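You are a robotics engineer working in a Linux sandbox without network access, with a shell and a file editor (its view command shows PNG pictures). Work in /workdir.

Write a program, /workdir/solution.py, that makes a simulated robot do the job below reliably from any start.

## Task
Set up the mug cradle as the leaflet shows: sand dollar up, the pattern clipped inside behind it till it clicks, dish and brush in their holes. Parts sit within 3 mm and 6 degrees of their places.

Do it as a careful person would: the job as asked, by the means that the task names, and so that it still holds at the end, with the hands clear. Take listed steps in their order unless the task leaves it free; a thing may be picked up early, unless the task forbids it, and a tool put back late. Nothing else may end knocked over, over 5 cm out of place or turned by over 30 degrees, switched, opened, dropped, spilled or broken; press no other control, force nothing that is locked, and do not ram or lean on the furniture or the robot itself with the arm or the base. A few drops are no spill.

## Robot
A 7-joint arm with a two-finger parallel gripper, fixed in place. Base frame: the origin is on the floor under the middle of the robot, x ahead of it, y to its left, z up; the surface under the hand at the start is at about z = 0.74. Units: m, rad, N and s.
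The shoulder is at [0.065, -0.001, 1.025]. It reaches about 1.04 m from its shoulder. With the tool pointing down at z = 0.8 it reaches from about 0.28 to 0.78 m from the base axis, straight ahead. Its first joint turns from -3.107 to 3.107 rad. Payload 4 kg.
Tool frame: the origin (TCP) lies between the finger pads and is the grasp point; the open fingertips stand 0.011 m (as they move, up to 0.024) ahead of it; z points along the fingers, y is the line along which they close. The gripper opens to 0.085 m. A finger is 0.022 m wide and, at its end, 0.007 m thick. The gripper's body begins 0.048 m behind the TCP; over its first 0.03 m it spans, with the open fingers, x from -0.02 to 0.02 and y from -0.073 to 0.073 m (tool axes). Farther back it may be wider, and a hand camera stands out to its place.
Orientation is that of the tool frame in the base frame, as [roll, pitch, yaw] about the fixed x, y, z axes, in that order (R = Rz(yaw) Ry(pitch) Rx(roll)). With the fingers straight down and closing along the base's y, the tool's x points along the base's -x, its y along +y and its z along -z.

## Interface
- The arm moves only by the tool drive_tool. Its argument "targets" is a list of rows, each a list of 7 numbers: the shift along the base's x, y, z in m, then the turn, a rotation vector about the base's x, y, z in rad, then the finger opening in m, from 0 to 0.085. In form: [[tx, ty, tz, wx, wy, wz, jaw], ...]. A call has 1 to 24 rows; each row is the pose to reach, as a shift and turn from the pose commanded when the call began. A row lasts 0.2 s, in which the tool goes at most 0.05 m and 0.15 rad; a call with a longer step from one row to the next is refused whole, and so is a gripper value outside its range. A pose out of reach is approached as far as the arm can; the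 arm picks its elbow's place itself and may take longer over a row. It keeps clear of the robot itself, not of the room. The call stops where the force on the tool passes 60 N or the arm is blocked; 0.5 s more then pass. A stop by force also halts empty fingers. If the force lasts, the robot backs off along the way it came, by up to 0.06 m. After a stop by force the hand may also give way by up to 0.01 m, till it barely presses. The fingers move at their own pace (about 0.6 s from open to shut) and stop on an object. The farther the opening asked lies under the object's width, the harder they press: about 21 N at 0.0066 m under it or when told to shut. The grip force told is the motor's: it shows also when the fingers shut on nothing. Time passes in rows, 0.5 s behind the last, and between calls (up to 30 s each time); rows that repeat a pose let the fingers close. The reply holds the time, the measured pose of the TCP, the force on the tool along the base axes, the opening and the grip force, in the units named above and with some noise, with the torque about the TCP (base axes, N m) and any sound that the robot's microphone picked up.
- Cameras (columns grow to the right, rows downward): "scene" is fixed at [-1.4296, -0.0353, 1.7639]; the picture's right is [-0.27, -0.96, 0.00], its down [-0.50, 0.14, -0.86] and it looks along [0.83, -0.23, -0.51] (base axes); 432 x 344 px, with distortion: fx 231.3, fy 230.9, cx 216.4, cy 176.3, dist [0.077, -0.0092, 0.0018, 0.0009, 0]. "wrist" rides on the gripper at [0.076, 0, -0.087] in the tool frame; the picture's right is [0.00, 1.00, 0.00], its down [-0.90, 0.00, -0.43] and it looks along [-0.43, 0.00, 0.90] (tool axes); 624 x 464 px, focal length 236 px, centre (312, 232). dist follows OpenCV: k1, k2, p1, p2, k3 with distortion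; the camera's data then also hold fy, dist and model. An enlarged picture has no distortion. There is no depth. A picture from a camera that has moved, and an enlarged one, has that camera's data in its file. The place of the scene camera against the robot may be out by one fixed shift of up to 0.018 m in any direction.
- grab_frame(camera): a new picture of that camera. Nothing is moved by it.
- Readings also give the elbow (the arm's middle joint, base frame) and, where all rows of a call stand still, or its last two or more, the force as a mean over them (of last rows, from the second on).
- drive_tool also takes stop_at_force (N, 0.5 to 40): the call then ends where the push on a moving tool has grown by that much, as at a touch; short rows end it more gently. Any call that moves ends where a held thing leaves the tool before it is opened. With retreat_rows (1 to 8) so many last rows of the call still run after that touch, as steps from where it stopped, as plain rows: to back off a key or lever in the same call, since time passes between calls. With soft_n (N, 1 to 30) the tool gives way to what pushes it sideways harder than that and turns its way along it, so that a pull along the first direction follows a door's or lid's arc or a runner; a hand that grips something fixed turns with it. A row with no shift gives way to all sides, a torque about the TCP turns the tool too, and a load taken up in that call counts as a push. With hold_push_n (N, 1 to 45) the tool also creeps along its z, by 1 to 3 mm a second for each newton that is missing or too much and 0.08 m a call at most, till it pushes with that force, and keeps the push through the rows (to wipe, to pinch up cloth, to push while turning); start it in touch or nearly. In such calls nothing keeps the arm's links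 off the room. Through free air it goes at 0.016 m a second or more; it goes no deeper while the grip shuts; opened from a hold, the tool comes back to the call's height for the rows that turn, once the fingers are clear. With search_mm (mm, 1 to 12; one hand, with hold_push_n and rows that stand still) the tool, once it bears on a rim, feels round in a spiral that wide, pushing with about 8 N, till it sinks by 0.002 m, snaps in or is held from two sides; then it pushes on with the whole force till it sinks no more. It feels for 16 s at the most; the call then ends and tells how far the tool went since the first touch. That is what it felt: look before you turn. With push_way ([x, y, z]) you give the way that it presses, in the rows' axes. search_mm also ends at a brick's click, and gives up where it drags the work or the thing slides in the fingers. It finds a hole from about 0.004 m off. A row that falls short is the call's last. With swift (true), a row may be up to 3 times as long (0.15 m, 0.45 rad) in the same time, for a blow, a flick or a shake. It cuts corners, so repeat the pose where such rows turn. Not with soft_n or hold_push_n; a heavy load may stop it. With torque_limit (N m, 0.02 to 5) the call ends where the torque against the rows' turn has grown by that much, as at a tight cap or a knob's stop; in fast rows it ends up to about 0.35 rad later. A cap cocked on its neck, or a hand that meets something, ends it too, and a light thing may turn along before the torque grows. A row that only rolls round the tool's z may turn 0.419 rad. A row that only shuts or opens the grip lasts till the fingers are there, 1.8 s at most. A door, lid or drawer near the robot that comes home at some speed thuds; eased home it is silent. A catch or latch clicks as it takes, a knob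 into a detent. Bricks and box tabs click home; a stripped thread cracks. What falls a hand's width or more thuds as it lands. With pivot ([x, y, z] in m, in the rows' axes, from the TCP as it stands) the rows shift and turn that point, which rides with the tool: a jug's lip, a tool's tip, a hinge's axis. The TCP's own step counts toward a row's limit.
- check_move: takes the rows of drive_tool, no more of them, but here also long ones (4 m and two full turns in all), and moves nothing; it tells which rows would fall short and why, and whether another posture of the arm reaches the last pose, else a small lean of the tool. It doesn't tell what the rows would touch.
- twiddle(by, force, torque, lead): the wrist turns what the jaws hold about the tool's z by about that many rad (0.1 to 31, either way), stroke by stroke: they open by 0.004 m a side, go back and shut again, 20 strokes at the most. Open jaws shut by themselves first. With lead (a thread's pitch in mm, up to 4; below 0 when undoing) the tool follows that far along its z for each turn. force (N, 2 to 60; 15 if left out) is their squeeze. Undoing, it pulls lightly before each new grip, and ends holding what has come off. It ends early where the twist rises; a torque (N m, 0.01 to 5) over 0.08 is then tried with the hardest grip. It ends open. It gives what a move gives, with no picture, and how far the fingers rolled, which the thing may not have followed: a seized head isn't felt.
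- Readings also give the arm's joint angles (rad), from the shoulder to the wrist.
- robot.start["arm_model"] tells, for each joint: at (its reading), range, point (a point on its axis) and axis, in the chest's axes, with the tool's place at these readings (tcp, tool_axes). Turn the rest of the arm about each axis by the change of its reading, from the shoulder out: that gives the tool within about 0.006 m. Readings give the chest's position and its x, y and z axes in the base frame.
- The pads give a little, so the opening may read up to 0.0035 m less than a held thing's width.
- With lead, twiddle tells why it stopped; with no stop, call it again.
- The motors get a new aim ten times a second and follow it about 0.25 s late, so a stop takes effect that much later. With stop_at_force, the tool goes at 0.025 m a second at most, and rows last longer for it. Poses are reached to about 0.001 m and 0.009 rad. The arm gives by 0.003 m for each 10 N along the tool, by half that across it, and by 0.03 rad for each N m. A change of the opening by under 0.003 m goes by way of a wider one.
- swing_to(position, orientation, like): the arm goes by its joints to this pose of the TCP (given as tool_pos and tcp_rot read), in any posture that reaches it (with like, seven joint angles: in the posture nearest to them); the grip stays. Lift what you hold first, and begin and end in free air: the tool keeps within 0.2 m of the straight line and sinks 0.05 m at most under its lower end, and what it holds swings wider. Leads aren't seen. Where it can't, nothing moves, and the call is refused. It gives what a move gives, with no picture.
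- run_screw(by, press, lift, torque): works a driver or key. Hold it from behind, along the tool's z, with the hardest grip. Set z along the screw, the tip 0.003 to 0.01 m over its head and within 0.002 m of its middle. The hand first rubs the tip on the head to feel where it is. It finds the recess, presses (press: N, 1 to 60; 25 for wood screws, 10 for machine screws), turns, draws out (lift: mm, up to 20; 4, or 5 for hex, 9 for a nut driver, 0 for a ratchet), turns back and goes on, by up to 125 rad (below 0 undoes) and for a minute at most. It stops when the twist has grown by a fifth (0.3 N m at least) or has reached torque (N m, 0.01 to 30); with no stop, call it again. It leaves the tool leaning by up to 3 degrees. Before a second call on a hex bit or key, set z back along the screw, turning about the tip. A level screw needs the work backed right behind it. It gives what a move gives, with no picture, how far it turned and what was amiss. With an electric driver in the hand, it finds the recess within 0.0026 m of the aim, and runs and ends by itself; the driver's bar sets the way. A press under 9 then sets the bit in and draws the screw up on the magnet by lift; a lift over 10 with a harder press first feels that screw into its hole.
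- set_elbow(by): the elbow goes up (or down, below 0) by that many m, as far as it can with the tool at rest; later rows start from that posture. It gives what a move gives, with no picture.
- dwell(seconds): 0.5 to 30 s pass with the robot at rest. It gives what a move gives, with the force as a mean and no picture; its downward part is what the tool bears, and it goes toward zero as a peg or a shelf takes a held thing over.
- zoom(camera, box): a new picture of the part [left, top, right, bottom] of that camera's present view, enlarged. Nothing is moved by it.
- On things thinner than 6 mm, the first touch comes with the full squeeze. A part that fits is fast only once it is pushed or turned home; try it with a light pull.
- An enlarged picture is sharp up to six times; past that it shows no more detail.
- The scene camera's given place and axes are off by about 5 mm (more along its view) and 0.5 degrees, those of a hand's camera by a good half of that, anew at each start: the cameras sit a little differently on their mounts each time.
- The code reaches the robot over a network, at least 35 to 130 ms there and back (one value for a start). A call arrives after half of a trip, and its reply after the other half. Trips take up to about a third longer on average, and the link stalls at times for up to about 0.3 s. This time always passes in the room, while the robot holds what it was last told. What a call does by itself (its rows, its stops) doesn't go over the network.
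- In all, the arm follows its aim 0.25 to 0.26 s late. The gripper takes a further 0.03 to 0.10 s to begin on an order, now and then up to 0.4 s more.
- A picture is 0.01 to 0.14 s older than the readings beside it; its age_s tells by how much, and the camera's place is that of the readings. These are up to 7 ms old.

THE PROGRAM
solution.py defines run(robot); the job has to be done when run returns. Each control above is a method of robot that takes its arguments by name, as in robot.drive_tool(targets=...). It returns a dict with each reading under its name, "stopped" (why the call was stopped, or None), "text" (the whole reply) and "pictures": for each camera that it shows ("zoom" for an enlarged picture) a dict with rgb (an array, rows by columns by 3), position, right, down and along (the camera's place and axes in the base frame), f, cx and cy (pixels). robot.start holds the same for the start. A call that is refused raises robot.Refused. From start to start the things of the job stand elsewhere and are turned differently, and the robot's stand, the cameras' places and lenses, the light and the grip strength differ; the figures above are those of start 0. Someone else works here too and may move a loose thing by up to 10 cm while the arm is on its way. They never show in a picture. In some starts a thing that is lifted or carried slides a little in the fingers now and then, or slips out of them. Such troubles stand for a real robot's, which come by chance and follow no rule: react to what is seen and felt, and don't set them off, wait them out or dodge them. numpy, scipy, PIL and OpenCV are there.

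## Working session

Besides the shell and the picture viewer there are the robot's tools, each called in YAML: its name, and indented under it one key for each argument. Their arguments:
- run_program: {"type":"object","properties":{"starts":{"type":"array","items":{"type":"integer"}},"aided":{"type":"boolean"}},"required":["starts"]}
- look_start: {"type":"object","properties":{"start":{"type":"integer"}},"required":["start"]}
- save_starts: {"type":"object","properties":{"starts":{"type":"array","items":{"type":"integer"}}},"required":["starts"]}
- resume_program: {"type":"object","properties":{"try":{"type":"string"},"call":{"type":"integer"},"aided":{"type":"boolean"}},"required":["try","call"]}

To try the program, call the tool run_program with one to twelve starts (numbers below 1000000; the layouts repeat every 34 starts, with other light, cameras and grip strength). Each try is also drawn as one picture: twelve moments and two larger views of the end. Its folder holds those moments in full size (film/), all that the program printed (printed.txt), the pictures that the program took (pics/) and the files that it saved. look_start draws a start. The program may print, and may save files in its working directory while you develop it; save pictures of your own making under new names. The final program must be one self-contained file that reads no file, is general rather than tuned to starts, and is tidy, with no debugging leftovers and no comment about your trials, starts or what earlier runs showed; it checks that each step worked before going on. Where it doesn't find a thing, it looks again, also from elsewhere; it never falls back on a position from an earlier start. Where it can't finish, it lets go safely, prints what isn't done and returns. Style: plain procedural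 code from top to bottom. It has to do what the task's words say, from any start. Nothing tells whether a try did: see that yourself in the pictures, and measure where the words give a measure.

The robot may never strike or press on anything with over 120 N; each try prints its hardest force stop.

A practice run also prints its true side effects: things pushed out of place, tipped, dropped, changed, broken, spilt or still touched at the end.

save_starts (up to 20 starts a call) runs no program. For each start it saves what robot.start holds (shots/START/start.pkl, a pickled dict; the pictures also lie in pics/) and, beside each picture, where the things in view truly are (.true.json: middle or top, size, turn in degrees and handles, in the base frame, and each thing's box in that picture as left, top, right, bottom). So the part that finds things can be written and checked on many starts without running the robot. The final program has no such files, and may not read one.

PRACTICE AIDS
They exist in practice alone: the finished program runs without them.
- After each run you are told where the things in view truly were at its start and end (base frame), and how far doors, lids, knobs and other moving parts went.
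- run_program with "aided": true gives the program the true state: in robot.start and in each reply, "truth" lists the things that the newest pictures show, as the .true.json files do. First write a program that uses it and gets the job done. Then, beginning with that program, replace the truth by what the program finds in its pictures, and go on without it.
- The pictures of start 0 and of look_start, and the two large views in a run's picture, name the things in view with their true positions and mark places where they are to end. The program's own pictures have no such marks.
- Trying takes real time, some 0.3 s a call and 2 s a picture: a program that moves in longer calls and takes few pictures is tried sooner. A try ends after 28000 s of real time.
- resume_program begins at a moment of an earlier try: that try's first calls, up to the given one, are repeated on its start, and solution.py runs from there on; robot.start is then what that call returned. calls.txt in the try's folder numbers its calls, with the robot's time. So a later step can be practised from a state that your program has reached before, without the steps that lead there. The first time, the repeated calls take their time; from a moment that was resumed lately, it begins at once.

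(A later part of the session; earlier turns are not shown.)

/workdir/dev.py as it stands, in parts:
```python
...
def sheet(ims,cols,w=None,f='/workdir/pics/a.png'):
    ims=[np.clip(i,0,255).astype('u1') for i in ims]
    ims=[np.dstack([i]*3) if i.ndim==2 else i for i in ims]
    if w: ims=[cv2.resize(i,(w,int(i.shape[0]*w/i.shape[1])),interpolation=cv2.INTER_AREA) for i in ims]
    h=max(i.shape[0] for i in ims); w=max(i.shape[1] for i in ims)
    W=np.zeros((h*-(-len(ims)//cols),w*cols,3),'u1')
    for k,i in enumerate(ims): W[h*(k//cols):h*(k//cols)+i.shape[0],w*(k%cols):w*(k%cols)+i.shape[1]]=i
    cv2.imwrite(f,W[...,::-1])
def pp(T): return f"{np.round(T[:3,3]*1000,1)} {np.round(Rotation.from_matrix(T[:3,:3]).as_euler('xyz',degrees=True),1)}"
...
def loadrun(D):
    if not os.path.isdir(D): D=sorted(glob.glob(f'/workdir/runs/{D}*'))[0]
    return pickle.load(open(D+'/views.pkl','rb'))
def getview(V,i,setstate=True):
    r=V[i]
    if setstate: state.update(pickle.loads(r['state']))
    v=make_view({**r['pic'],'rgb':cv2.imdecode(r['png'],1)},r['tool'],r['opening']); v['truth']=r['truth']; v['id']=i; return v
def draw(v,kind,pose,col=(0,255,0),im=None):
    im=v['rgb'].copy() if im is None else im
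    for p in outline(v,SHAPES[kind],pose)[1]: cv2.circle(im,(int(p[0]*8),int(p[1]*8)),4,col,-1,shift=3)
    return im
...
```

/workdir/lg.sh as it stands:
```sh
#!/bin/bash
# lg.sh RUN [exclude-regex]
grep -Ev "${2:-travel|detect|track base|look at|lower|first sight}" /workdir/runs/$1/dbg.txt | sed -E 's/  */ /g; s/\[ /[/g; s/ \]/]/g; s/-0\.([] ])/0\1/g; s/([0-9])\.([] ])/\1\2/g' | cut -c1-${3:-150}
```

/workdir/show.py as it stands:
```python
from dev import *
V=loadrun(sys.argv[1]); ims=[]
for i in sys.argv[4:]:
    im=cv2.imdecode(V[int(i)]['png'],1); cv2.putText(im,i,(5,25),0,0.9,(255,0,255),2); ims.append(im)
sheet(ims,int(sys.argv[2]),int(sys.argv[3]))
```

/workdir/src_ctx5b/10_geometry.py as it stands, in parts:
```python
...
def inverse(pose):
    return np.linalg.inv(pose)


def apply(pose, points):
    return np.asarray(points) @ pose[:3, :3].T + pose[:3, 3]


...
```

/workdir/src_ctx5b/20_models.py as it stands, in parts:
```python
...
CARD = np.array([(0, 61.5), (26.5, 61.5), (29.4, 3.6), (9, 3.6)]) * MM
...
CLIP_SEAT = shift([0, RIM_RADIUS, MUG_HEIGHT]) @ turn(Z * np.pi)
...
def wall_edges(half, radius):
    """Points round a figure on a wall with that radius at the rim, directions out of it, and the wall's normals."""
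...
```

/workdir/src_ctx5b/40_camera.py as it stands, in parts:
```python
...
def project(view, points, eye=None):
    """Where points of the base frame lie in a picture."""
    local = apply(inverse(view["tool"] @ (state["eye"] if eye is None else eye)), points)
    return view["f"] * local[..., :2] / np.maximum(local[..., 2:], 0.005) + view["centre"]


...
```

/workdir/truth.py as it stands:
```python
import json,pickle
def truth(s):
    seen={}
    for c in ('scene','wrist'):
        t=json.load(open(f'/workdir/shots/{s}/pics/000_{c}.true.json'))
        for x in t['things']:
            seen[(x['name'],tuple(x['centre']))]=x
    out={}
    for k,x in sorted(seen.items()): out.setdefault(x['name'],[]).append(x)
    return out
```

```bash
cd /workdir && cat rec.py; grep -nE "^\[?c?(8[3-9]|11[1-5]|149|15[0-3])\b" runs/040_start106/log.txt | cut -c1-260 | head -30; head -c 600 runs/040_start106/log.txt
```

```text
# ======== development recorder
import types as _ty, pickle as _pk, traceback as _tb, time as _time, sys as _sys
np.set_printoptions(precision=2,suppress=True,linewidth=200)
_LOG=[]; _VIEWS=[]; _TRUE={}; _TXT=[]
NAMES={'saddle':'notched saddle','peg':'red peg','dish':'paint dish','brush':'chubby blue brush','clip':'pattern clip','mug':'frosted glass mug'}
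def pp(T): return f"{np.round(T[:3,3]*1000,1)} {np.round(Rotation.from_matrix(T[:3,:3]).as_euler('xyz',degrees=True),1)}"
def dbg(*a): _TXT.append(f"[c{len(_LOG)} v{len(_VIEWS)-1}] "+' '.join(pp(x) if isinstance(x,np.ndarray) and x.shape==(4,4) else (f'{x:.4g}' if isinstance(x,(float,np.floating)) else str(x)) for x in a))
class _Rec:
    def __init__(s,r): s.r=r; s.start=r.start; s.Refused=r.Refused
    def __getattr__(s,n):
        f=getattr(s.r,n)
        def g(**k):
            who='/'.join(x.name for x in _tb.extract_stack()[-5:-1])
            try: r=f(**k)
            except s.Refused as e:
                _LOG.append(f'{len(_LOG)+1} {n} REFUSED {e} {who}'); dbg('REFUSED',n,e); raise
            o={a:b for a,b in k.items() if a not in('targets','like','position','orientation')}
            L=f"{len(_LOG)+1} {n[:5]} {len(k.get('targets',[]))} {o or ''} "
            if 'tool_pos' in r:
                known=('t:','tool_pos','tcp_rot','contact_force','wrist_torque','opening','grip_force','joint angles','elbow','chest','truth','joints allow')
                extra=[l for l in r['text'].split('\n') if not l.startswith(known)]
                L+=f"t{r['t']} p{r['tool_pos']} F{r['contact_force']} M{r['wrist_torque']} o{r['opening']} g{r['grip_force']} q{np.round(r['joint angles'],1)} {r['stopped'] or ''} {extra or ''}"
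                snd=[l for l in extra if any(w in l for w in ('heard','left','reach','slid'))]
                if snd: dbg('   !',snd)
            elif any(w in r['text'] for w in ('sound','click','thud','heard')): dbg('   !!',r['text'][:300])
            if r.get('truth'): _TRUE['now']=r['truth']; _TRUE.setdefault('all',[]).append((len(_LOG)+1,r['truth']))
            _LOG.append(L+' '+who); return r
        return g
_mv=make_view
def make_view(picture,tool,opening):
    _VIEWS.append(dict(png=cv2.imencode('.png',picture['rgb'])[1],pic={k:v for k,v in picture.items() if k!='rgb'},tool=tool,opening=opening,call=len(_LOG),truth=_TRUE.get('now'),who=[x.name for x in _tb.extract_stack()[-6:-2]],state=_pk.dumps({k:({**v,'grip':_ty.SimpleNamespace(**{f:getattr(v['grip'],f) for f in Grip._fields})} if k=='way' else v) for k,v in state.items()})))
    v=_mv(picture,tool,opening); v['id']=len(_VIEWS)-1; return v
_run=run
def run(robot):
    try: _run(_Rec(robot))
    except Exception: dbg(_tb.format_exc()); print('CRASH',_tb.format_exc()[-200:])
    finally:
        open('log.txt','w').write('\n'.join(_LOG)+'\n'); open('dbg.txt','w').write('\n'.join(_TXT)+'\n'); _pk.dump(_VIEWS,open('views.pkl','wb'))
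83:83 zoom 0 {'camera': 'wrist', 'box': [9, 102, 491, 460]}  install/deliver/carry/snap
84:84 drive 6  t153.8 p[0.3909, 0.6404, 0.8673] F[0.0, 0.1, -0.1] M[0.01, -0.02, -0.03] o0.0162 g32.6 q[ 0.9  1.  -0.3  0.8  0.1  1.1  0.6]   insert/lower/move/drive
85:85 drive 1 {'stop_at_force': 4} t154.6 p[0.3911, 0.6381, 0.8646] F[-0.2, 0.3, -0.2] M[0.01, 0.01, 0.01] o0.0162 g32.9 q[ 0.9  1.  -0.3  0.8  0.1  1.1  0.6]   lower/feel/move/drive
86:86 drive 24 {'stop_at_force': 4} t160.0 p[0.3886, 0.6382, 0.8248] F[-1.1, -0.5, 2.2] M[-0.02, 0.08, -0.01] o0.0158 g33.1 q[ 0.9  1.1 -0.3  0.9  0.1  1.   0.6]   lower/feel/move/drive
87:87 drive 5 {'stop_at_force': 4} t161.3 p[0.3885, 0.6382, 0.8248] F[-0.1, -0.5, 1.2] M[0.02, 0.0, 0.02] o0.0158 g32.8 q[ 0.9  1.1 -0.3  0.9  0.1  1.   0.6] stopped in row 4: the force on the tool changed by as much as was asked; the commanded pose now lies o
88:88 drive 2  t162.5 p[0.3886, 0.638, 0.8245] F[0.5, -1.1, 0.6] M[0.04, 0.02, 0.01] o0.0357 g0.1 q[ 0.9  1.1 -0.3  0.9  0.1  1.   0.6]  ['mean force: [0.02, 0.05, 0.24]'] deliver/release/set_jaw/drive
89:89 drive 8  t164.7 p[0.3886, 0.6392, 0.8952] F[0.5, -0.2, 0.3] M[-0.02, -0.01, -0.01] o0.0357 g0.0 q[ 0.9  1.  -0.3  0.8  0.1  1.1  0.6]  ['mean force: [-0.14, 0.08, 0.29]'] deliver/release/back_off/drive
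111:111 zoom 0 {'camera': 'wrist', 'box': [201, 148, 421, 311]}  fetch/take/look_at_part/snap
112:112 drive 5  t209.1 p[0.3507, 0.5997, 0.8318] F[0.2, -0.3, 0.5] M[0.0, 0.0, -0.01] o0.0247 g0.1 q[ 1.2  0.8  0.1  1.4  0.   0.6 -0.3]  ['mean force: [-0.07, -0.2, -0.01]'] take/close_in/arrive/drive
113:113 zoom 0 {'camera': 'wrist', 'box': [171, 135, 449, 342]}  take/close_in/look_at_part/snap
114:114 drive 7 {'stop_at_force': 5} t211.4 p[0.3504, 0.6002, 0.8063] F[0.0, -0.3, 0.4] M[0.01, -0.05, 0.02] o0.0247 g0.0 q[ 1.2  0.9  0.1  1.4  0.   0.6 -0.3] stopped in row 7: the force on the tool changed by as much as was asked; the commanded pose now lies
115:115 drive 8  t213.6 p[0.3494, 0.5996, 0.8771] F[-0.7, -0.4, -0.1] M[0.0, 0.0, 0.01] o0.0247 g0.0 q[ 1.2  0.8  0.1  1.3  0.   0.7 -0.3]  ['mean force: [-0.13, -0.29, 0.23]'] fetch/take/back_off/drive
149:149 zoom 0 {'camera': 'wrist', 'box': [211, 98, 410, 246]}  fetch/take/look_at_part/snap
150:150 drive 5  t292.7 p[0.3442, 0.5944, 0.8304] F[0.5, -0.7, 0.0] M[0.0, -0.03, -0.02] o0.0244 g0.0 q[ 1.2  0.8 -0.1  1.7  1.2  0.3  1.7]  ['mean force: [0.02, 0.07, -0.25]'] take/close_in/arrive/drive
151:151 zoom 0 {'camera': 'wrist', 'box': [217, 148, 403, 286]}  take/close_in/look_at_part/snap
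152:152 drive 7 {'stop_at_force': 5} t295.1 p[0.347, 0.5963, 0.8044] F[0.1, -1.0, 1.0] M[0.01, -0.03, 0.01] o0.0244 g0.0 q[ 1.2  0.8 -0.   1.7  1.3  0.2  1.5] stopped in row 7: the force on the tool changed by as much as was asked; the commanded pose now lies 
153:153 drive 8  t297.3 p[0.3461, 0.5965, 0.8722] F[0.7, 0.3, 0.1] M[-0.01, 0.03, -0.01] o0.0244 g0.1 q[ 1.1  0.7 -0.3  1.6  1.1  0.4  1.9]  ['mean force: [0.02, 0.02, 0.33]'] fetch/take/back_off/drive
1 grab_ 0 {'camera': 'wrist'}  attempt/survey/first_sight/snap
2 drive 21  t5.3 p[0.2809, 0.4781, 1.1345] F[0.2, -0.7, 0.1] M[0.03, 0.0, -0.03] o0.0854 g0.0 q[ 0.9  0.3 -0.4  1.3  0.2  1.3 -0.2]  ['mean force: [0.07, -0.04, 0.09]'] overview/look_from/travel/drive
3 grab_ 0 {'camera': 'wrist'}  survey/first_sight/overview/snap
4 zoom 0 {'camera': 'wrist', 'box': [190, 77, 443, 265]}  <genexpr>/attempt/survey/snap
5 zoom 0 {'camera': 'wrist', 'box': [225, 0, 624, 297]}  <genexpr>/attempt/survey/snap
6 zoom 0 {'camera': 'wrist', 'box': [0, 0, 399, 297]}  <genexpr>/attempt/survey/snap
7 drive 18  
```

```bash
cd /workdir && python3 show.py 040_start106 2 700 20 21 32 48; sed -n '86,87p' runs/040_start106/log.txt | cut -c1-500; python3 - <<'E'
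from dev import *
V=loadrun('040_start106')
for i in (20,21,32):
    print(i,[(t['name'],t.get('centre'),t.get('foot_top_z'),t.get('tilt')) for t in V[i]['truth'] if 'peg' in t['name'] or 'base' in t['name']])
E
```

```text
86 drive 24 {'stop_at_force': 4} t160.0 p[0.3886, 0.6382, 0.8248] F[-1.1, -0.5, 2.2] M[-0.02, 0.08, -0.01] o0.0158 g33.1 q[ 0.9  1.1 -0.3  0.9  0.1  1.   0.6]   lower/feel/move/drive
87 drive 5 {'stop_at_force': 4} t161.3 p[0.3885, 0.6382, 0.8248] F[-0.1, -0.5, 1.2] M[0.02, 0.0, 0.02] o0.0158 g32.8 q[ 0.9  1.1 -0.3  0.9  0.1  1.   0.6] stopped in row 4: the force on the tool changed by as much as was asked; the commanded pose now lies on the row's line, as far along as the tool got ["stopped in row 4: the force on the tool changed by as much as was asked; the commanded pose now lies on the row's line, as far along as the tool got"] lower/feel/move/drive
20 [('cradle base', [0.332, 0.561, 0.75], [0.74, 0.76], 0), ('red peg', [0.099, 0.632, 0.787], [0.746, 0.829], 0), ('red peg', [0.384, 0.637, 0.859], [0.818, 0.901], 0)]
21 [('cradle base', [0.332, 0.561, 0.75], [0.74, 0.76], 0), ('red peg', [0.099, 0.632, 0.787], [0.746, 0.829], 0), ('red peg', [0.367, 0.618, 0.775], [0.758, 0.792], 80)]
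32 [('cradle base', [0.332, 0.561, 0.75], [0.74, 0.76], 0), ('red peg', [0.099, 0.632, 0.787], [0.746, 0.829], 0), ('red peg', [0.367, 0.618, 0.775], [0.758, 0.792], 80)]
```

View /workdir/pics/a.png

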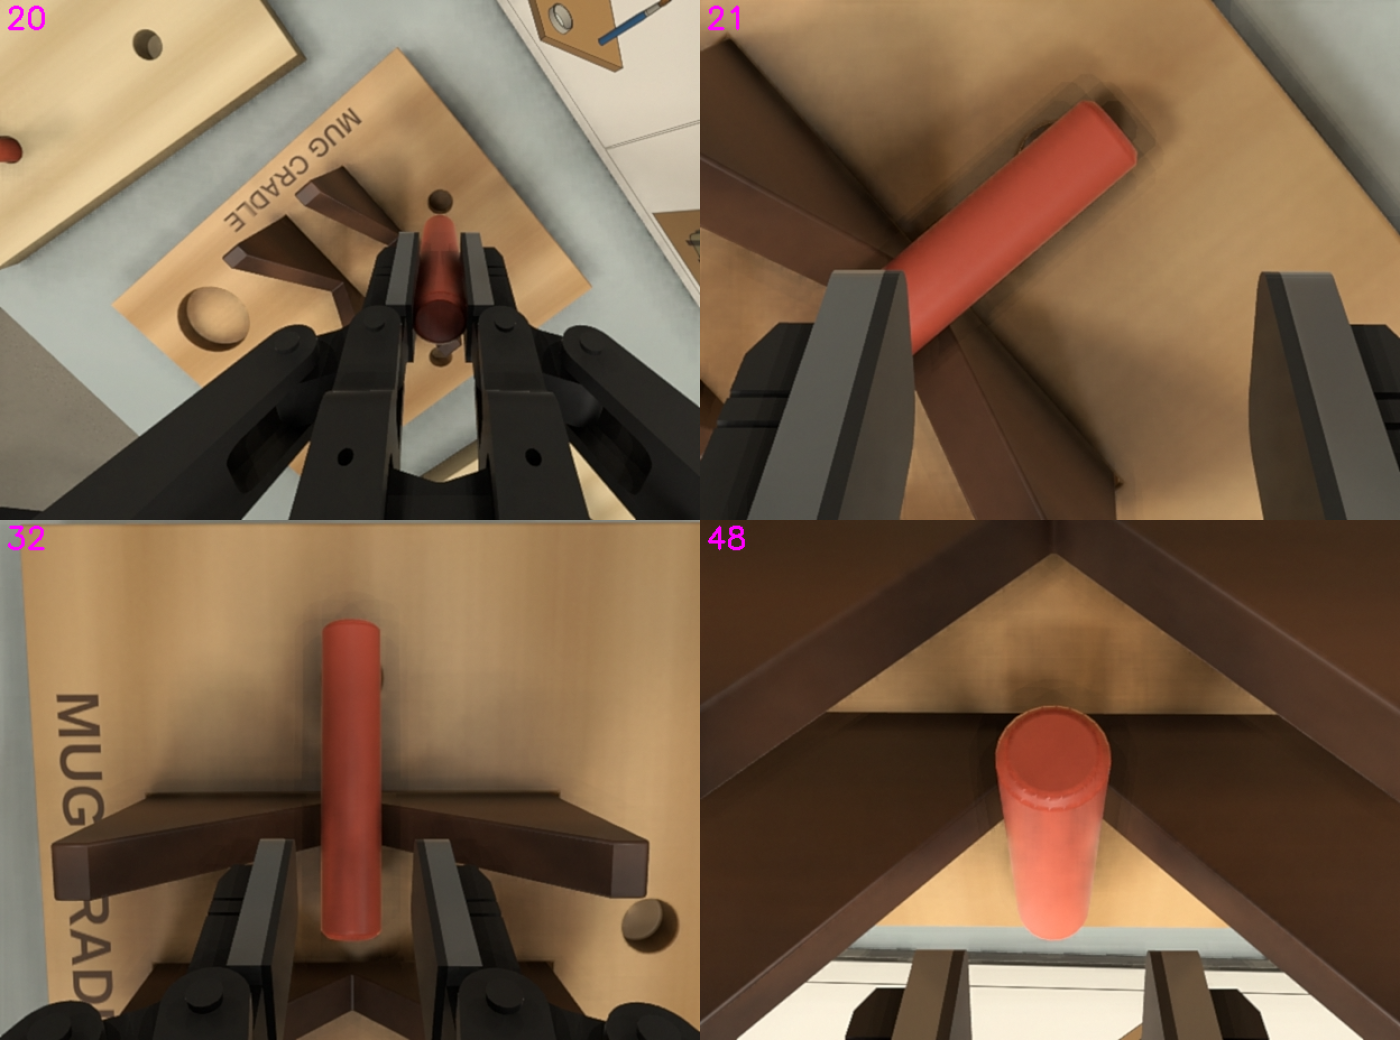

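```bash
cd /workdir && ./lg.sh 040_start107 'travel|first sight' 150 | awk '/PLAN mug/{p=1} p' | head -120
```

```text
[c104 v29] PLAN mug False 1.205 [-52.7 13.1 91.6] [-173.9 -34.8 -103.5] [0.01 0.67 0.02 1.53 -0.81 0.8 1.48] [0.38 0.81 0 1.38 -0.65 1.54 -0.95]
[c106 v30] look at mug [0.2 -0.2 0] [0 0 0] 1
[c109 v31] look at mug [0.2 -0.3 0] [0 0 0] 0.8554
[c111 v31] gripped 0.0057 [-0.49 0.34 0.25]
[c115 v32] track base True [0.9 -0.1 0] [0 0 -0.1] 0.8409
[c116 v33] in hand [-0.2 0.1 0.4] [0.9 -1.2 -0.9] 1
[c118 v34] in hand [0.3 -0.1 0] [-0.3 -0.4 0] 0.8955
[c120 v35] in hand [0.2 0 -0.1] [0.1 -0.2 -0.1] 0.8955
[c123 v35] set down [0.56 1.44 4.78] [1.6 1.6 -1.9]
[c132 v38] track base True [-0.7 0.4 0] [0 0 0.1] 0.8477
[c132 v38] inspect rear saddle [-0.3 -0.1 -0.2] [0.4 -0.1 -0.2] 0.8804
[c132 v38] inspect front saddle [-0.3 0 -0.3] [-0.1 0.5 -0.2] 0.9615
[c132 v38] inspect foot peg [0 0.2 0] [0.3 -0.1 0] 1
[c132 v38] inspect handle peg [-0.2 0.1 0.5] [-0.3 1.6 0] 0.5474
[c132 v38] inspect mug [0 -0.7 4.4] [0.1 0.1 0.2] 0.9643
[c132 v38] PLAN mug False 1.103 [-52.7 13.5 92.9] [-173.5 -39.8 -104.2] [0.36 0.85 0 1.32 -0.57 1.51 -0.94] [0.41 0.77 0 1.38 -0.59 1.5 -0.99]
[c135 v39] look at mug [-0.1 -0.2 -0.5] [0.2 0 0] 1
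[c138 v40] look at mug [-0.1 -0.1 0.7] [0.1 0 0] 1
[c140 v40] gripped 0.0059 [0.8 1.2 0.96]
[c142 v41] in hand [0.1 1 -0.7] [1.2 -1.1 -0.8] 1
[c144 v42] in hand [0.3 -0.9 0.1] [-0.8 -0.4 0] 0.8986
[c146 v43] in hand [0 -0.1 0.1] [-0.1 -0.1 0] 0.913
[c149 v43] set down [-0.67 1.08 -0.64] [1.1 0.9 -1.9]
[c158 v46] track base True [0 -0.2 0] [0 0 -0.1] 0.922
[c158 v46] inspect rear saddle [-0.2 -0.3 0] [0.2 -0.1 -0.1] 0.8587
[c158 v46] inspect front saddle [-0.1 -0.2 -0.2] [0.1 0.5 -0.4] 0.8873
[c158 v46] inspect foot peg [0.1 -0.1 0] [-0.1 -0.2 0] 1
[c158 v46] inspect handle peg [-0.2 0.2 0.6] [-0.7 0.2 0] 0.5064
[c158 v46] inspect mug [0.4 -0.2 -0.1] [0.1 0.2 0.6] 0.9631
[c164 v49] detect clip [752 179 837.3] [-6.4 0.1 -44.8] 0.8563
[c164 v49] PLAN clip False 2.503 [0 -13 27.9] [-180 -40 90] [0.1 0.75 0.03 1.28 -0.59 0.73 1.07] [0.31 0.98 0.01 0.94 -0.59 1.71 -0.84]
[c166 v50] look at clip [-0.1 -0.1 0] [0 0 -0.1] 0.9223
[c169 v51] look at clip [-0.2 0.1 0] [0 0 -0.3] 0.8423
[c171 v51] gripped 0.016 [-0.17 -0.01 -0.13]
[c175 v52] track base False [0.8 0 0] [0 0 0.1] 0.9846
[c176 v53] in hand [-0.1 -0.5 0.3] [-6.2 0.1 0.1] 0.9194
[c177 v54] look at mug [-0.4 0 1] [0 -0.1 0] 0.9259
[c179 v55] look at mug [0.1 0 -0.2] [-0.1 0.1 0] 1
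[c181 v56] in hand [-0.1 -2.3 4.4] [-4.7 0 0.1] 0.8182
[c183 v56] push -0.5 1.5 0.07316 0.05558 [0.15 1.54 0.2]
[c184 v56] push 1.287 2.713 0.008439 0.004908 [0.32 2.1 -0.98]
[c185 v56] push 3.087 3.913 -0.3914 0.4736 [-0.66 3.76 -3.11]
[c186 v56] push 4.441 5.559 -0.2434 0.258 [-0.03 4.92 -3.44]
[c187 v56] push 5.988 7.012 -0.5042 0.5927 [0.08 6.63 -5.91]
[c188 v56] push 7.224 8.776 -0.2018 0.165 [-0.49 8.51 -7.05]
[c192 v57] in hand [0.1 -1.2 2.7] [-1.1 0 -0.1] 0.7674
[c193 v58] look at mug [-0.2 -0.1 0.3] [0.1 0 0] 0.9767
[c195 v59] look at mug [0 0 0] [-0.1 0 0] 1
[c197 v60] in hand [0 -2 3.2] [-3.3 0 0] 0.8537
[c199 v60] push -0.5 1.5 -0.1514 0.24 [-0.3 1.32 0.28]
[c200 v60] push 1.09 2.91 -0.3467 0.2788 [0.03 3.14 -1.22]
[c201 v60] push 2.588 4.412 -0.2617 0.2486 [-0.32 3.87 -3.5]
[c202 v60] push 4.135 5.865 -0.3246 0.1949 [-0.64 4.96 -4.51]
[c203 v60] push 5.697 7.303 -0.1427 0.005866 [-0.26 7.66 -6.29]
[c204 v60] push 7.446 8.554 0.02029 0.3275 [0.21 8.28 -7.75]
[c208 v61] in hand [-0.2 0 -0.8] [-1.4 0.1 0.1] 0.875
[c209 v62] look at mug [-0.3 -0.1 0.1] [0.2 -0.1 0] 0.9756
[c211 v63] look at mug [0.2 0 -0.1] [-0.1 0.1 0] 0.9744
[c213 v64] in hand [-0.1 0.8 -0.2] [0.6 0 0.1] 0.9286
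[c215 v64] push -0.5 1.5 0.01148 0.4095 [-0.08 0.9 0.54]
[c216 v64] push 1.031 2.969 -0.08998 0.2659 [0.41 2.42 -1.04]
[c217 v64] push 2.624 4.376 -0.1661 -0.03957 [0.56 3.51 -2.79]
[c218 v64] push 4.395 5.605 -0.4806 0.2722 [0.71 4.25 -4.14]
[c219 v64] push 5.853 7.147 -0.5252 0.4079 [0.22 6.48 -6.49]
[c220 v64] push 7.206 8.794 0.05716 0.4418 [0.62 8.13 -7.78]
[c223 v64] TROUBLE the clip does not go onto the rim
[c226 v65] track base False [0.9 -0.5 0] [0 0 0.1] 0.9615
[c227 v66] in hand [0.1 1.1 0.8] [0.3 0 -0.1] 0.8444
[c228 v67] look at mug [-0.3 -0.1 0.1] [0.1 -0.1 0] 1
[c230 v68] look at mug [0.1 0 -0.1] [-0.1 0 0] 0.9744
[c232 v69] in hand [0 2.1 -4.3] [0.4 0 0] 0.8605
[c234 v69] push -0.5 1.5 -0.4133 -0.1038 [-0.3 1.5 0.53]
[c235 v69] push 1.231 2.769 0.4112 0.5243 [0.44 1.91 -0.96]
[c236 v69] push 2.819 4.181 3.352 2.206 [0.15 2.35 -1.55]
[c237 v69] push 4.266 5.734 4.768 3.285 [-0.47 2.6 -2.04]
[c240 v69] PLAN push 0.7355 [0 -27.5 29.4] [-180 -60 90] [0.5 0.69 0 1.18 -0.37 1.46 -1.03]
[c242 v70] look at mug [0.1 0.4 -0.1] [0 0.1 -1.2] 0.9845
[c243 v71] look at clip [-0.4 0 0.3] [0 0.4 -0.1] 0.2164
[c243 v71] TROUBLE the clip did not stay on the rim
[c268 v83] detect clip [410.9 347.2 891.3] [-83 29.6 -121.7] 0.5294
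[c268 v83] ! ['out of reach, approached as far as the arm can: row 1']
[c275 v86] TROUBLE the clip is not where it was
[c306 v101] detect clip [412.7 346.6 890.5] [-80.6 30.9 -118.8] 0.5705
[c306 v101] ! ['out of reach, approached as far as the arm can: row 1']
[c313 v104] TROUBLE the clip is not where it was
[c354 v123] ! ['out of reach, approached as far as the arm can: row 1']
[c359 v125] TROUBLE the clip is nowhere in sight
[c360 v125] ! ["out of reach, approached as far as the arm can: row 12 (row 12: the arm would meet the robot's body; short by 0.019 m and 0.105 rad)"]
[c362 v125] REFUSED swing_to it found no way there; nothing moved
[c386 v136] ! ['out of reach, approached as far as the arm can: row 1']
[c409 v146] TROUBLE the clip is nowhere in sight
[c410 v146] ! ["out of reach, approached as far as the arm can: row 11 (row 11: the arm would meet the robot's body; short by 0.012 m and 0.052 rad)"]
[c412 v146] REFUSED swing_to it found no way there; nothing moved
[c436 v157] ! ['out of reach, approached as far as the arm can: row 1']
[c445 v161] detect clip [413 346 893.4] [-82.5 28.6 -119.9] 0.5068
[c451 v164] TROUBLE the clip is not where it was
[c496 v185] TROUBLE the clip is nowhere in sight
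[c497 v185] ! ["out of reach, approached as far as the arm can: row 12 (row 12: the arm would meet the robot's body; short by 0.022 m and 0.105 rad)"]
[c499 v185] REFUSED swing_to it found no way there; nothing moved
[c523 v196] ! ['out of reach, approached as far as the arm can: row 1']
[c532 v200] detect clip [411.4 346.1 892.2] [-79.6 32.6 -118.5] 0.5367
[c538 v203] TROUBLE the clip is not where it was
[c569 v218] detect clip [405.2 353.1 892.2] [-86.6 25.5 -121.9] 0.5061
[c575 v221] TROUBLE the clip is not where it was
```

```bash
cd /workdir && python3 - <<'E'
from dev import *
V=loadrun('040_start107'); ims=[]
for i in (51,53,56,57,60,61,64,66,69,70,71,72):
    v=getview(V,i)
    s2=pickle.loads(V[i+1]['state'])
    im=v['rgb'].copy()
    if s2['held']:
        P=v['tool']@s2['grip']; im=draw(v,'clip',P)
        for f in (CARD,):
            for p in project(v,apply(P@inverse(CLIP_SEAT),wall_edges(f,0.0514)[0])): cv2.circle(im,(int(p[0]),int(p[1])),1,(255,0,0),-1)
        t=[t for t in V[i]['truth'] if 'clip' in t['name'] and 'pattern' in t['name']]
        print(i,pp(s2['grip']),pp(P),t and (t[0]['centre'],t[0]['tilt']), np.round(apply(P,[0,0.002,-0.022]),4))
    cv2.putText(im,str(i),(5,25),0,0.9,(255,0,255),2); ims.append(im)
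sheet(ims,3,620)
E
```

```text
51 [-7.9  0.2 30.6] [139.9   0.2  89.7] [754.4 179.4 837. ] [ -6.6  -0.4 -44.5] ([0.753, 0.18, 0.816], 6) [0.75 0.18 0.81]
53 [-8.1  0.  30.1] [133.7   0.1  89.6] [481.3 332.9 908.5] [ -89.5    0.9 -124.7] ([0.465, 0.345, 0.898], 80) [0.46 0.35 0.91]
56 [-6.5 -0.1 25.4] [129.   -0.   89.6] [433.  367.5 903.7] [ -84.9    0.8 -124.7] ([0.415, 0.38, 0.887], 70) [0.42 0.38 0.9 ]
57 [-5.2  0.  22.8] [127.9   0.   89.6] [482.5 331.9 912.2] [ -81.2    0.6 -124.7] ([0.464, 0.345, 0.892], 65) [0.46 0.34 0.91]
60 [-3.9  0.  19.2] [124.6   0.   89.7] [432.  366.  905.2] [ -83.3    0.8 -124.8] ([0.411, 0.381, 0.882], 64) [0.41 0.38 0.9 ]
61 [-4.6 -0.2 19.7] [123.3  -0.1  89.7] [479.7 333.3 909.9] [ -81.3    0.9 -124.7] ([0.461, 0.347, 0.886], 61) [0.46 0.35 0.9 ]
64 [-4.4 -0.3 20.4] [123.8  -0.2  89.6] [427.6 367.7 901.4] [ -79.7    0.9 -124.8] ([0.409, 0.38, 0.876], 58) [0.41 0.38 0.9 ]
66 [-3.1 -0.2 20.9] [124.1  -0.1  89.6] [482.3 332.9 906. ] [ -82.7    0.5 -124.6] ([0.463, 0.346, 0.879], 57) [0.46 0.35 0.9 ]
```

View /workdir/pics/a.png

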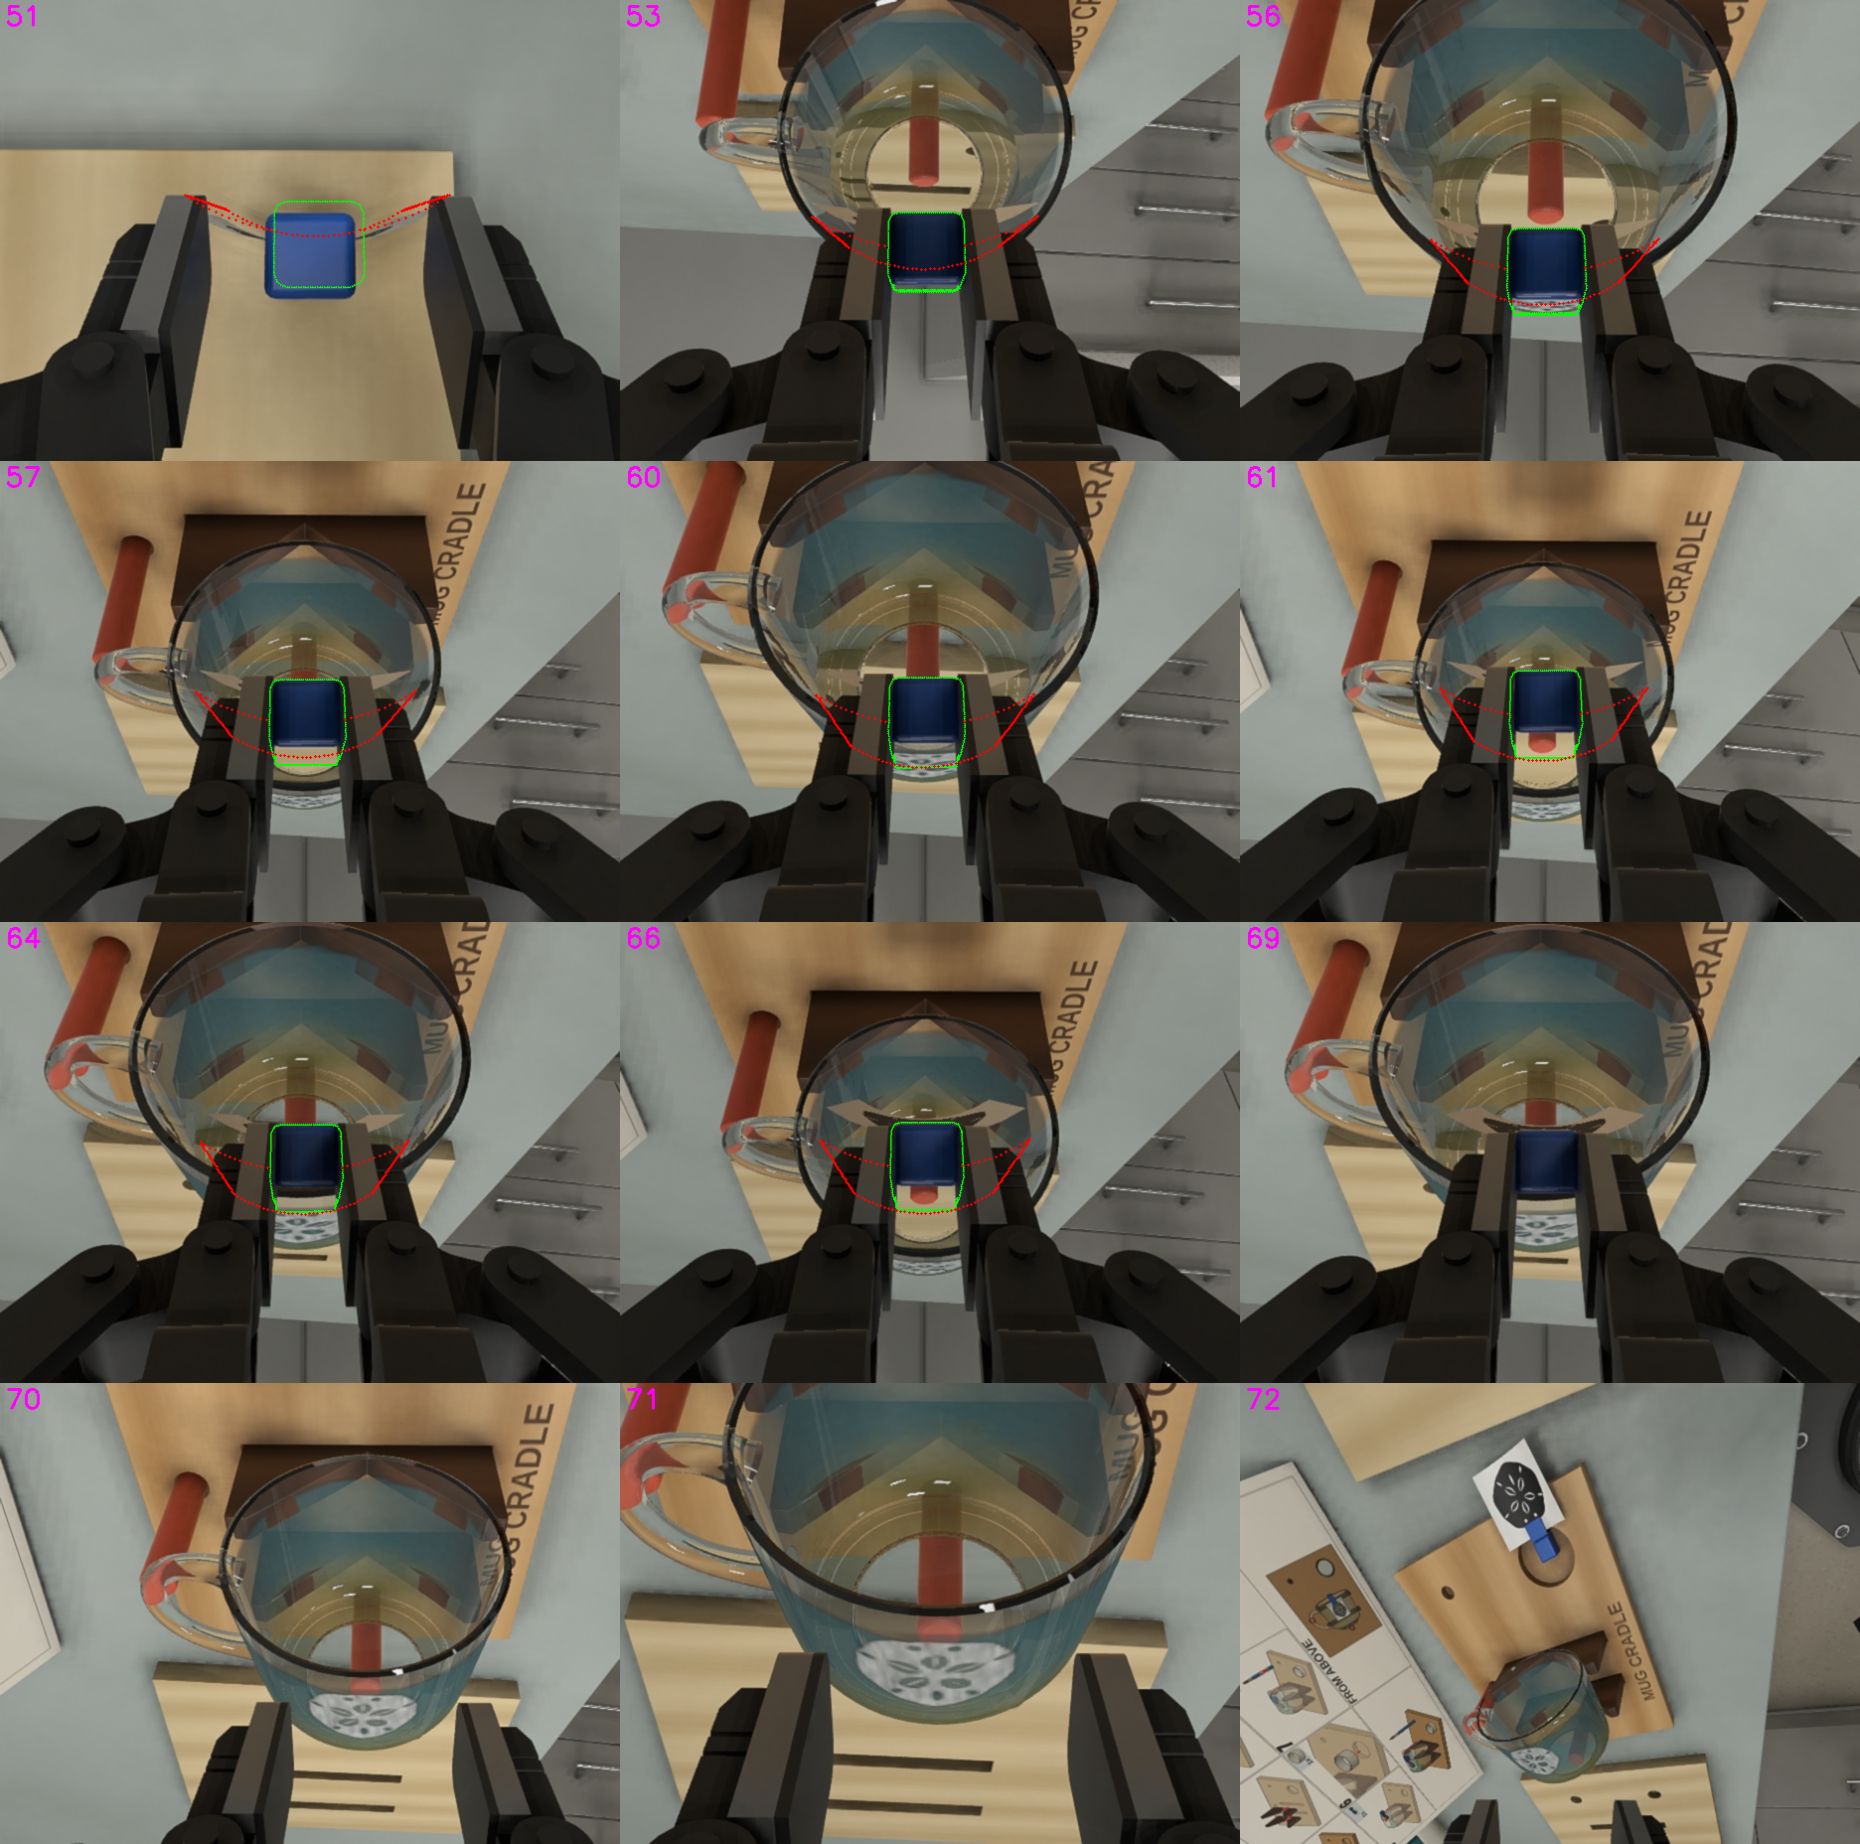

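```bash
cd /workdir && cat src/55_outline.py; cat > sag.py <<'E'
from dev import *
for D in sorted(glob.glob('runs/03[4-9]*')+glob.glob('runs/04*')):
    if not os.path.exists(D+'/views.pkl'): continue
    V=loadrun(D); out=[]
    L=open(D+'/log.txt').read().split('\n')
    for i,r in enumerate(V[:-1]):
        if 'look_in_hand' in r['who'] and 'hang_clip' in r['who'] and r['truth']:
            s1=pickle.loads(r['state']); s2=pickle.loads(V[i+1]['state'])
            t=[t for t in r['truth'] if t['name']=='pattern clip']
            if not t: continue
            tilt=lambda G: np.degrees(np.arccos((r['tool']@G)[2,2]))
            g=s1['way']['grip'].pose
            if not out: out.append(f"{pp(g)} g{L[r['call']-2].split(' g')[1][:4]}")
            out.append(f"v{i}:{tilt(inverse(g))-t[0]['tilt']:.0f}/{tilt(s2['grip'])-t[0]['tilt']:.0f}")
    if out: print(D[5:],*out)
E
python3 sag.py
```

```text
# ---------------------------------------------------------------- fitting parts to pictures

def likeness(kind, rgb):
    """How well colours suit a kind of part, from 0 to 1."""
    r, g, b = np.moveaxis(rgb * state["gain"] + 1, -1, 0)
    if kind == "saddle":
        return ramp(r, 150, 115) * ramp((r - g) / r, 0.1, 0.2) * ramp((r - g) / r, 0.56, 0.48)
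    if kind == "peg":
        return ramp((r - g) / r, 0.3, 0.42) * ramp(r - g, 35, 55) * ramp((g - b) / r, 0.3, 0.22)
    green = (g - r) / np.maximum(b - r, 1)
    if kind == "clip":
        return ramp((b - r) / b, 0.15, 0.35) * ramp(b - g, 3, 12) * ramp(green, 0.55, 0.45)
    handle = ramp((b - r) / b, 0.04 + r / 1500, 0.08 + r / 600) * ramp(b - g, -3, 4) * ramp(green, 0.32, 0.42)
    return np.maximum(handle, ramp((r - b) / r, 0.62, 0.74) * ramp((g - b) / r, 0.22, 0.3))


def outline(view, pieces, pose):
    """Points of a shape that lie on its outline in a picture, their pixels and outward normals."""
    hulls, points, normals, owner = [], [], [], []
    for number, piece in enumerate(pieces):
        pixels = np.clip(project(view, apply(pose, piece)), -3e3, 3e3).astype(np.float32)
        order = cv2.convexHull(pixels, returnPoints=False).ravel()
        order = np.r_[order, order[0]]
        sides = np.diff(pixels[order], axis=0)
        outward = unit(sides[:, ::-1] * [1, -1])
        length = np.r_[0, np.cumsum(np.linalg.norm(sides, axis=1))]
        place = np.interp(np.linspace(0, length[-1], 140, endpoint=False), length, np.arange(len(order)))
        side, part = np.minimum(place.astype(int), len(sides) - 1), (place % 1)[:, None]
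        points.append(piece[order[side]] * (1 - part) + piece[order[side + 1]] * part)
        normals.append(outward[side])
        owner.append(np.full(len(side), number))
        hulls.append((outward, np.sum(outward * pixels[order[:-1]], 1)))
    points, normals, owner = np.vstack(points), np.vstack(normals), np.concatenate(owner)
    pixels = project(view, apply(pose, points))
    keep = np.ones(len(points), bool)
    for number, (outward, offset) in enumerate(hulls):
        keep &= (owner == number) | (((pixels + 2 * normals) @ outward.T - offset).max(1) > 0)
    return points[keep], pixels[keep], normals[keep]


def match_outline(view, kind, pose, reach, floor):
    points, pixels, normals = outline(view, SHAPES[kind], pose)
    shown = apply(pose, points)[:, 2] > floor
    if kind == "brush":
        shown &= abs(points[:, 2] - 113 * MM) > 13 * MM
    if kind == "clip":
        shown &= (points[:, 2] > 12 * MM) | (towards_camera(view, pose, points)[:, 2] < 0.93)

    def colour_edge(track):
        rgb = sample(view["rgb"], track)
        like = likeness(kind, rgb)
        change = 4 * np.linalg.norm(gaussian_filter1d(rgb, 1.6, axis=1, order=1), axis=2)
        gate = np.roll(like, 10, 1) * (1 - 0.8 * np.roll(like, -12, 1))
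        return change * cv2.dilate(gate, np.ones((1, 7)))

    return search_edges(view, points[shown], pixels[shown], normals[shown], reach, colour_edge, 3)


def match_rim(view, pose, reach):
    """Matches the mug's rim, which shows as a thin dark line."""
    points, radial = ring(RIM_RADIUS, MUG_HEIGHT, 120), ring(1, 0, 120) @ pose[:3, :3].T
    pixels, normals = image_normals(view, apply(pose, points), np.cross(radial, pose[:3, 2]), radial)
    width = np.median(abs(np.sum((project(view, apply(pose, points) + 2.6 * MM * radial) - pixels) * normals, 1)))
    sigma = np.clip(width / 2.2, 0.8, 3) * 4

    def dark_line(track):
        return sigma ** 2 * gaussian_filter1d(np.log(sample(view["rgb"], track).mean(2) + 20), sigma, axis=1, order=2)

    shown = towards_camera(view, pose, points)[:, 2] > 0.3
    return search_edges(view, points[shown], pixels[shown], normals[shown], reach, dark_line, 0.04)


def towards_camera(view, pose, points):
    """Directions from points of a part to the camera, in the part's frame."""
    return unit((inverse(pose) @ view["tool"] @ state["eye"])[:3, 3] - points)


def match_emblem(view, pose, reach):
    """Matches the white sand dollar on the mug."""
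    points, outward, facing = wall_edges(EMBLEM + [0, 0.7 * MM], 55.7 * MM)
    shown = np.sum(towards_camera(view, pose, points) * facing, 1) > 0.3
    return match_edges(view, pose, (points[shown], outward[shown], facing[shown]), [-1, 0, 0], reach)


def match_card(view, pose, reach):
    """Matches the edges of the clip's card and of the black sand dollar on it."""
    view = {**view, "free": view["free"] * (1 - silhouette(view, SHAPES["clip"], pose))}
    back, matches = inverse(CLIP_SEAT), []
    for figure, colour in ((CARD, None), (EMBLEM, [1, 0, 0])):
        points, outward, facing = wall_edges(figure, 51.4 * MM)
        edges = apply(back, points), outward @ back[:3, :3].T, facing @ back[:3, :3].T
        matches.append(match_edges(view, pose, edges, colour, reach))
    return matches


def match_ferrule(view, pose, reach):
    """Matches the two ends of the brush's steel band."""
    points, facing = lathe([(5.4, 102), (4.2, 124)]), np.vstack([ring(1, 0)] * 2)
    shown = np.sum(towards_camera(view, pose, points) * facing, 1) > 0.4
    return match_edges(view, pose, (points[shown], Z * np.ones((shown.sum(), 1)), facing[shown]), [1, 0, -1], reach)


def match_part(view, kind, pose, reach, floor):
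    if kind in MUGS:
        return [match_rim(view, pose, reach), match_emblem(view, pose, reach)]
    if kind == "dish":
        return [match_edges(view, pose, (ring(radius * MM, 24 * MM, 60), ring(side, 0, 60), Z), [0, 0, 1], reach)
                for radius, side in ((22.1, 1), (24.9, -1))]
    details = match_card(view, pose, reach) if kind == "clip" else [match_ferrule(view, pose, reach)] * (kind == "brush")
    return [match_outline(view, kind, pose, reach, floor)] + details


def fit_part(views, kind, pose, spread, pivot=None, reaches=(14, 8, 4, 2.5)):
    """Refines a part's pose and gives its agreement; spread is the leeway (mm, degrees) in the pivot's axes."""
    middle = pose @ shift(np.vstack(SHAPES[kind]).mean(0))
    pivot = middle if pivot is None else pivot
    local, values = inverse(pivot) @ pose, np.zeros(6)
    spread = np.array(spread) * np.repeat([MM, DEG], 3) + 1e-6
    floor = state["table"] + (BASE_THICK + MM) * (pose[2, 2] > 0.7)
    grain = max(1, np.mean([0.3 * MM * view["f"] / gap(view["tool"] @ state["eye"], middle)[0] for view in views]))
    for reach in np.array(reaches) * grain:
        matches = [m for view in views for m in match_part(view, kind, pose, reach, floor)]
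        values = robust_fit(lambda v: misfit(matches, pivot @ nudge(v) @ local), values, spread, reach / 4)
        pose = pivot @ nudge(values) @ local
    return pose, agreement(matches, pose, 1.5 * grain)

Traceback (most recent call last):
  File "/workdir/sag.py", line 13, in <module>
    if not out: out.append(f"{pp(g)} g{L[r['call']-2].split(' g')[1][:4]}")
                                       ~~~~~~~~~~~~~~~~~~~~~~~~~~^^^
IndexError: list index out of range
```

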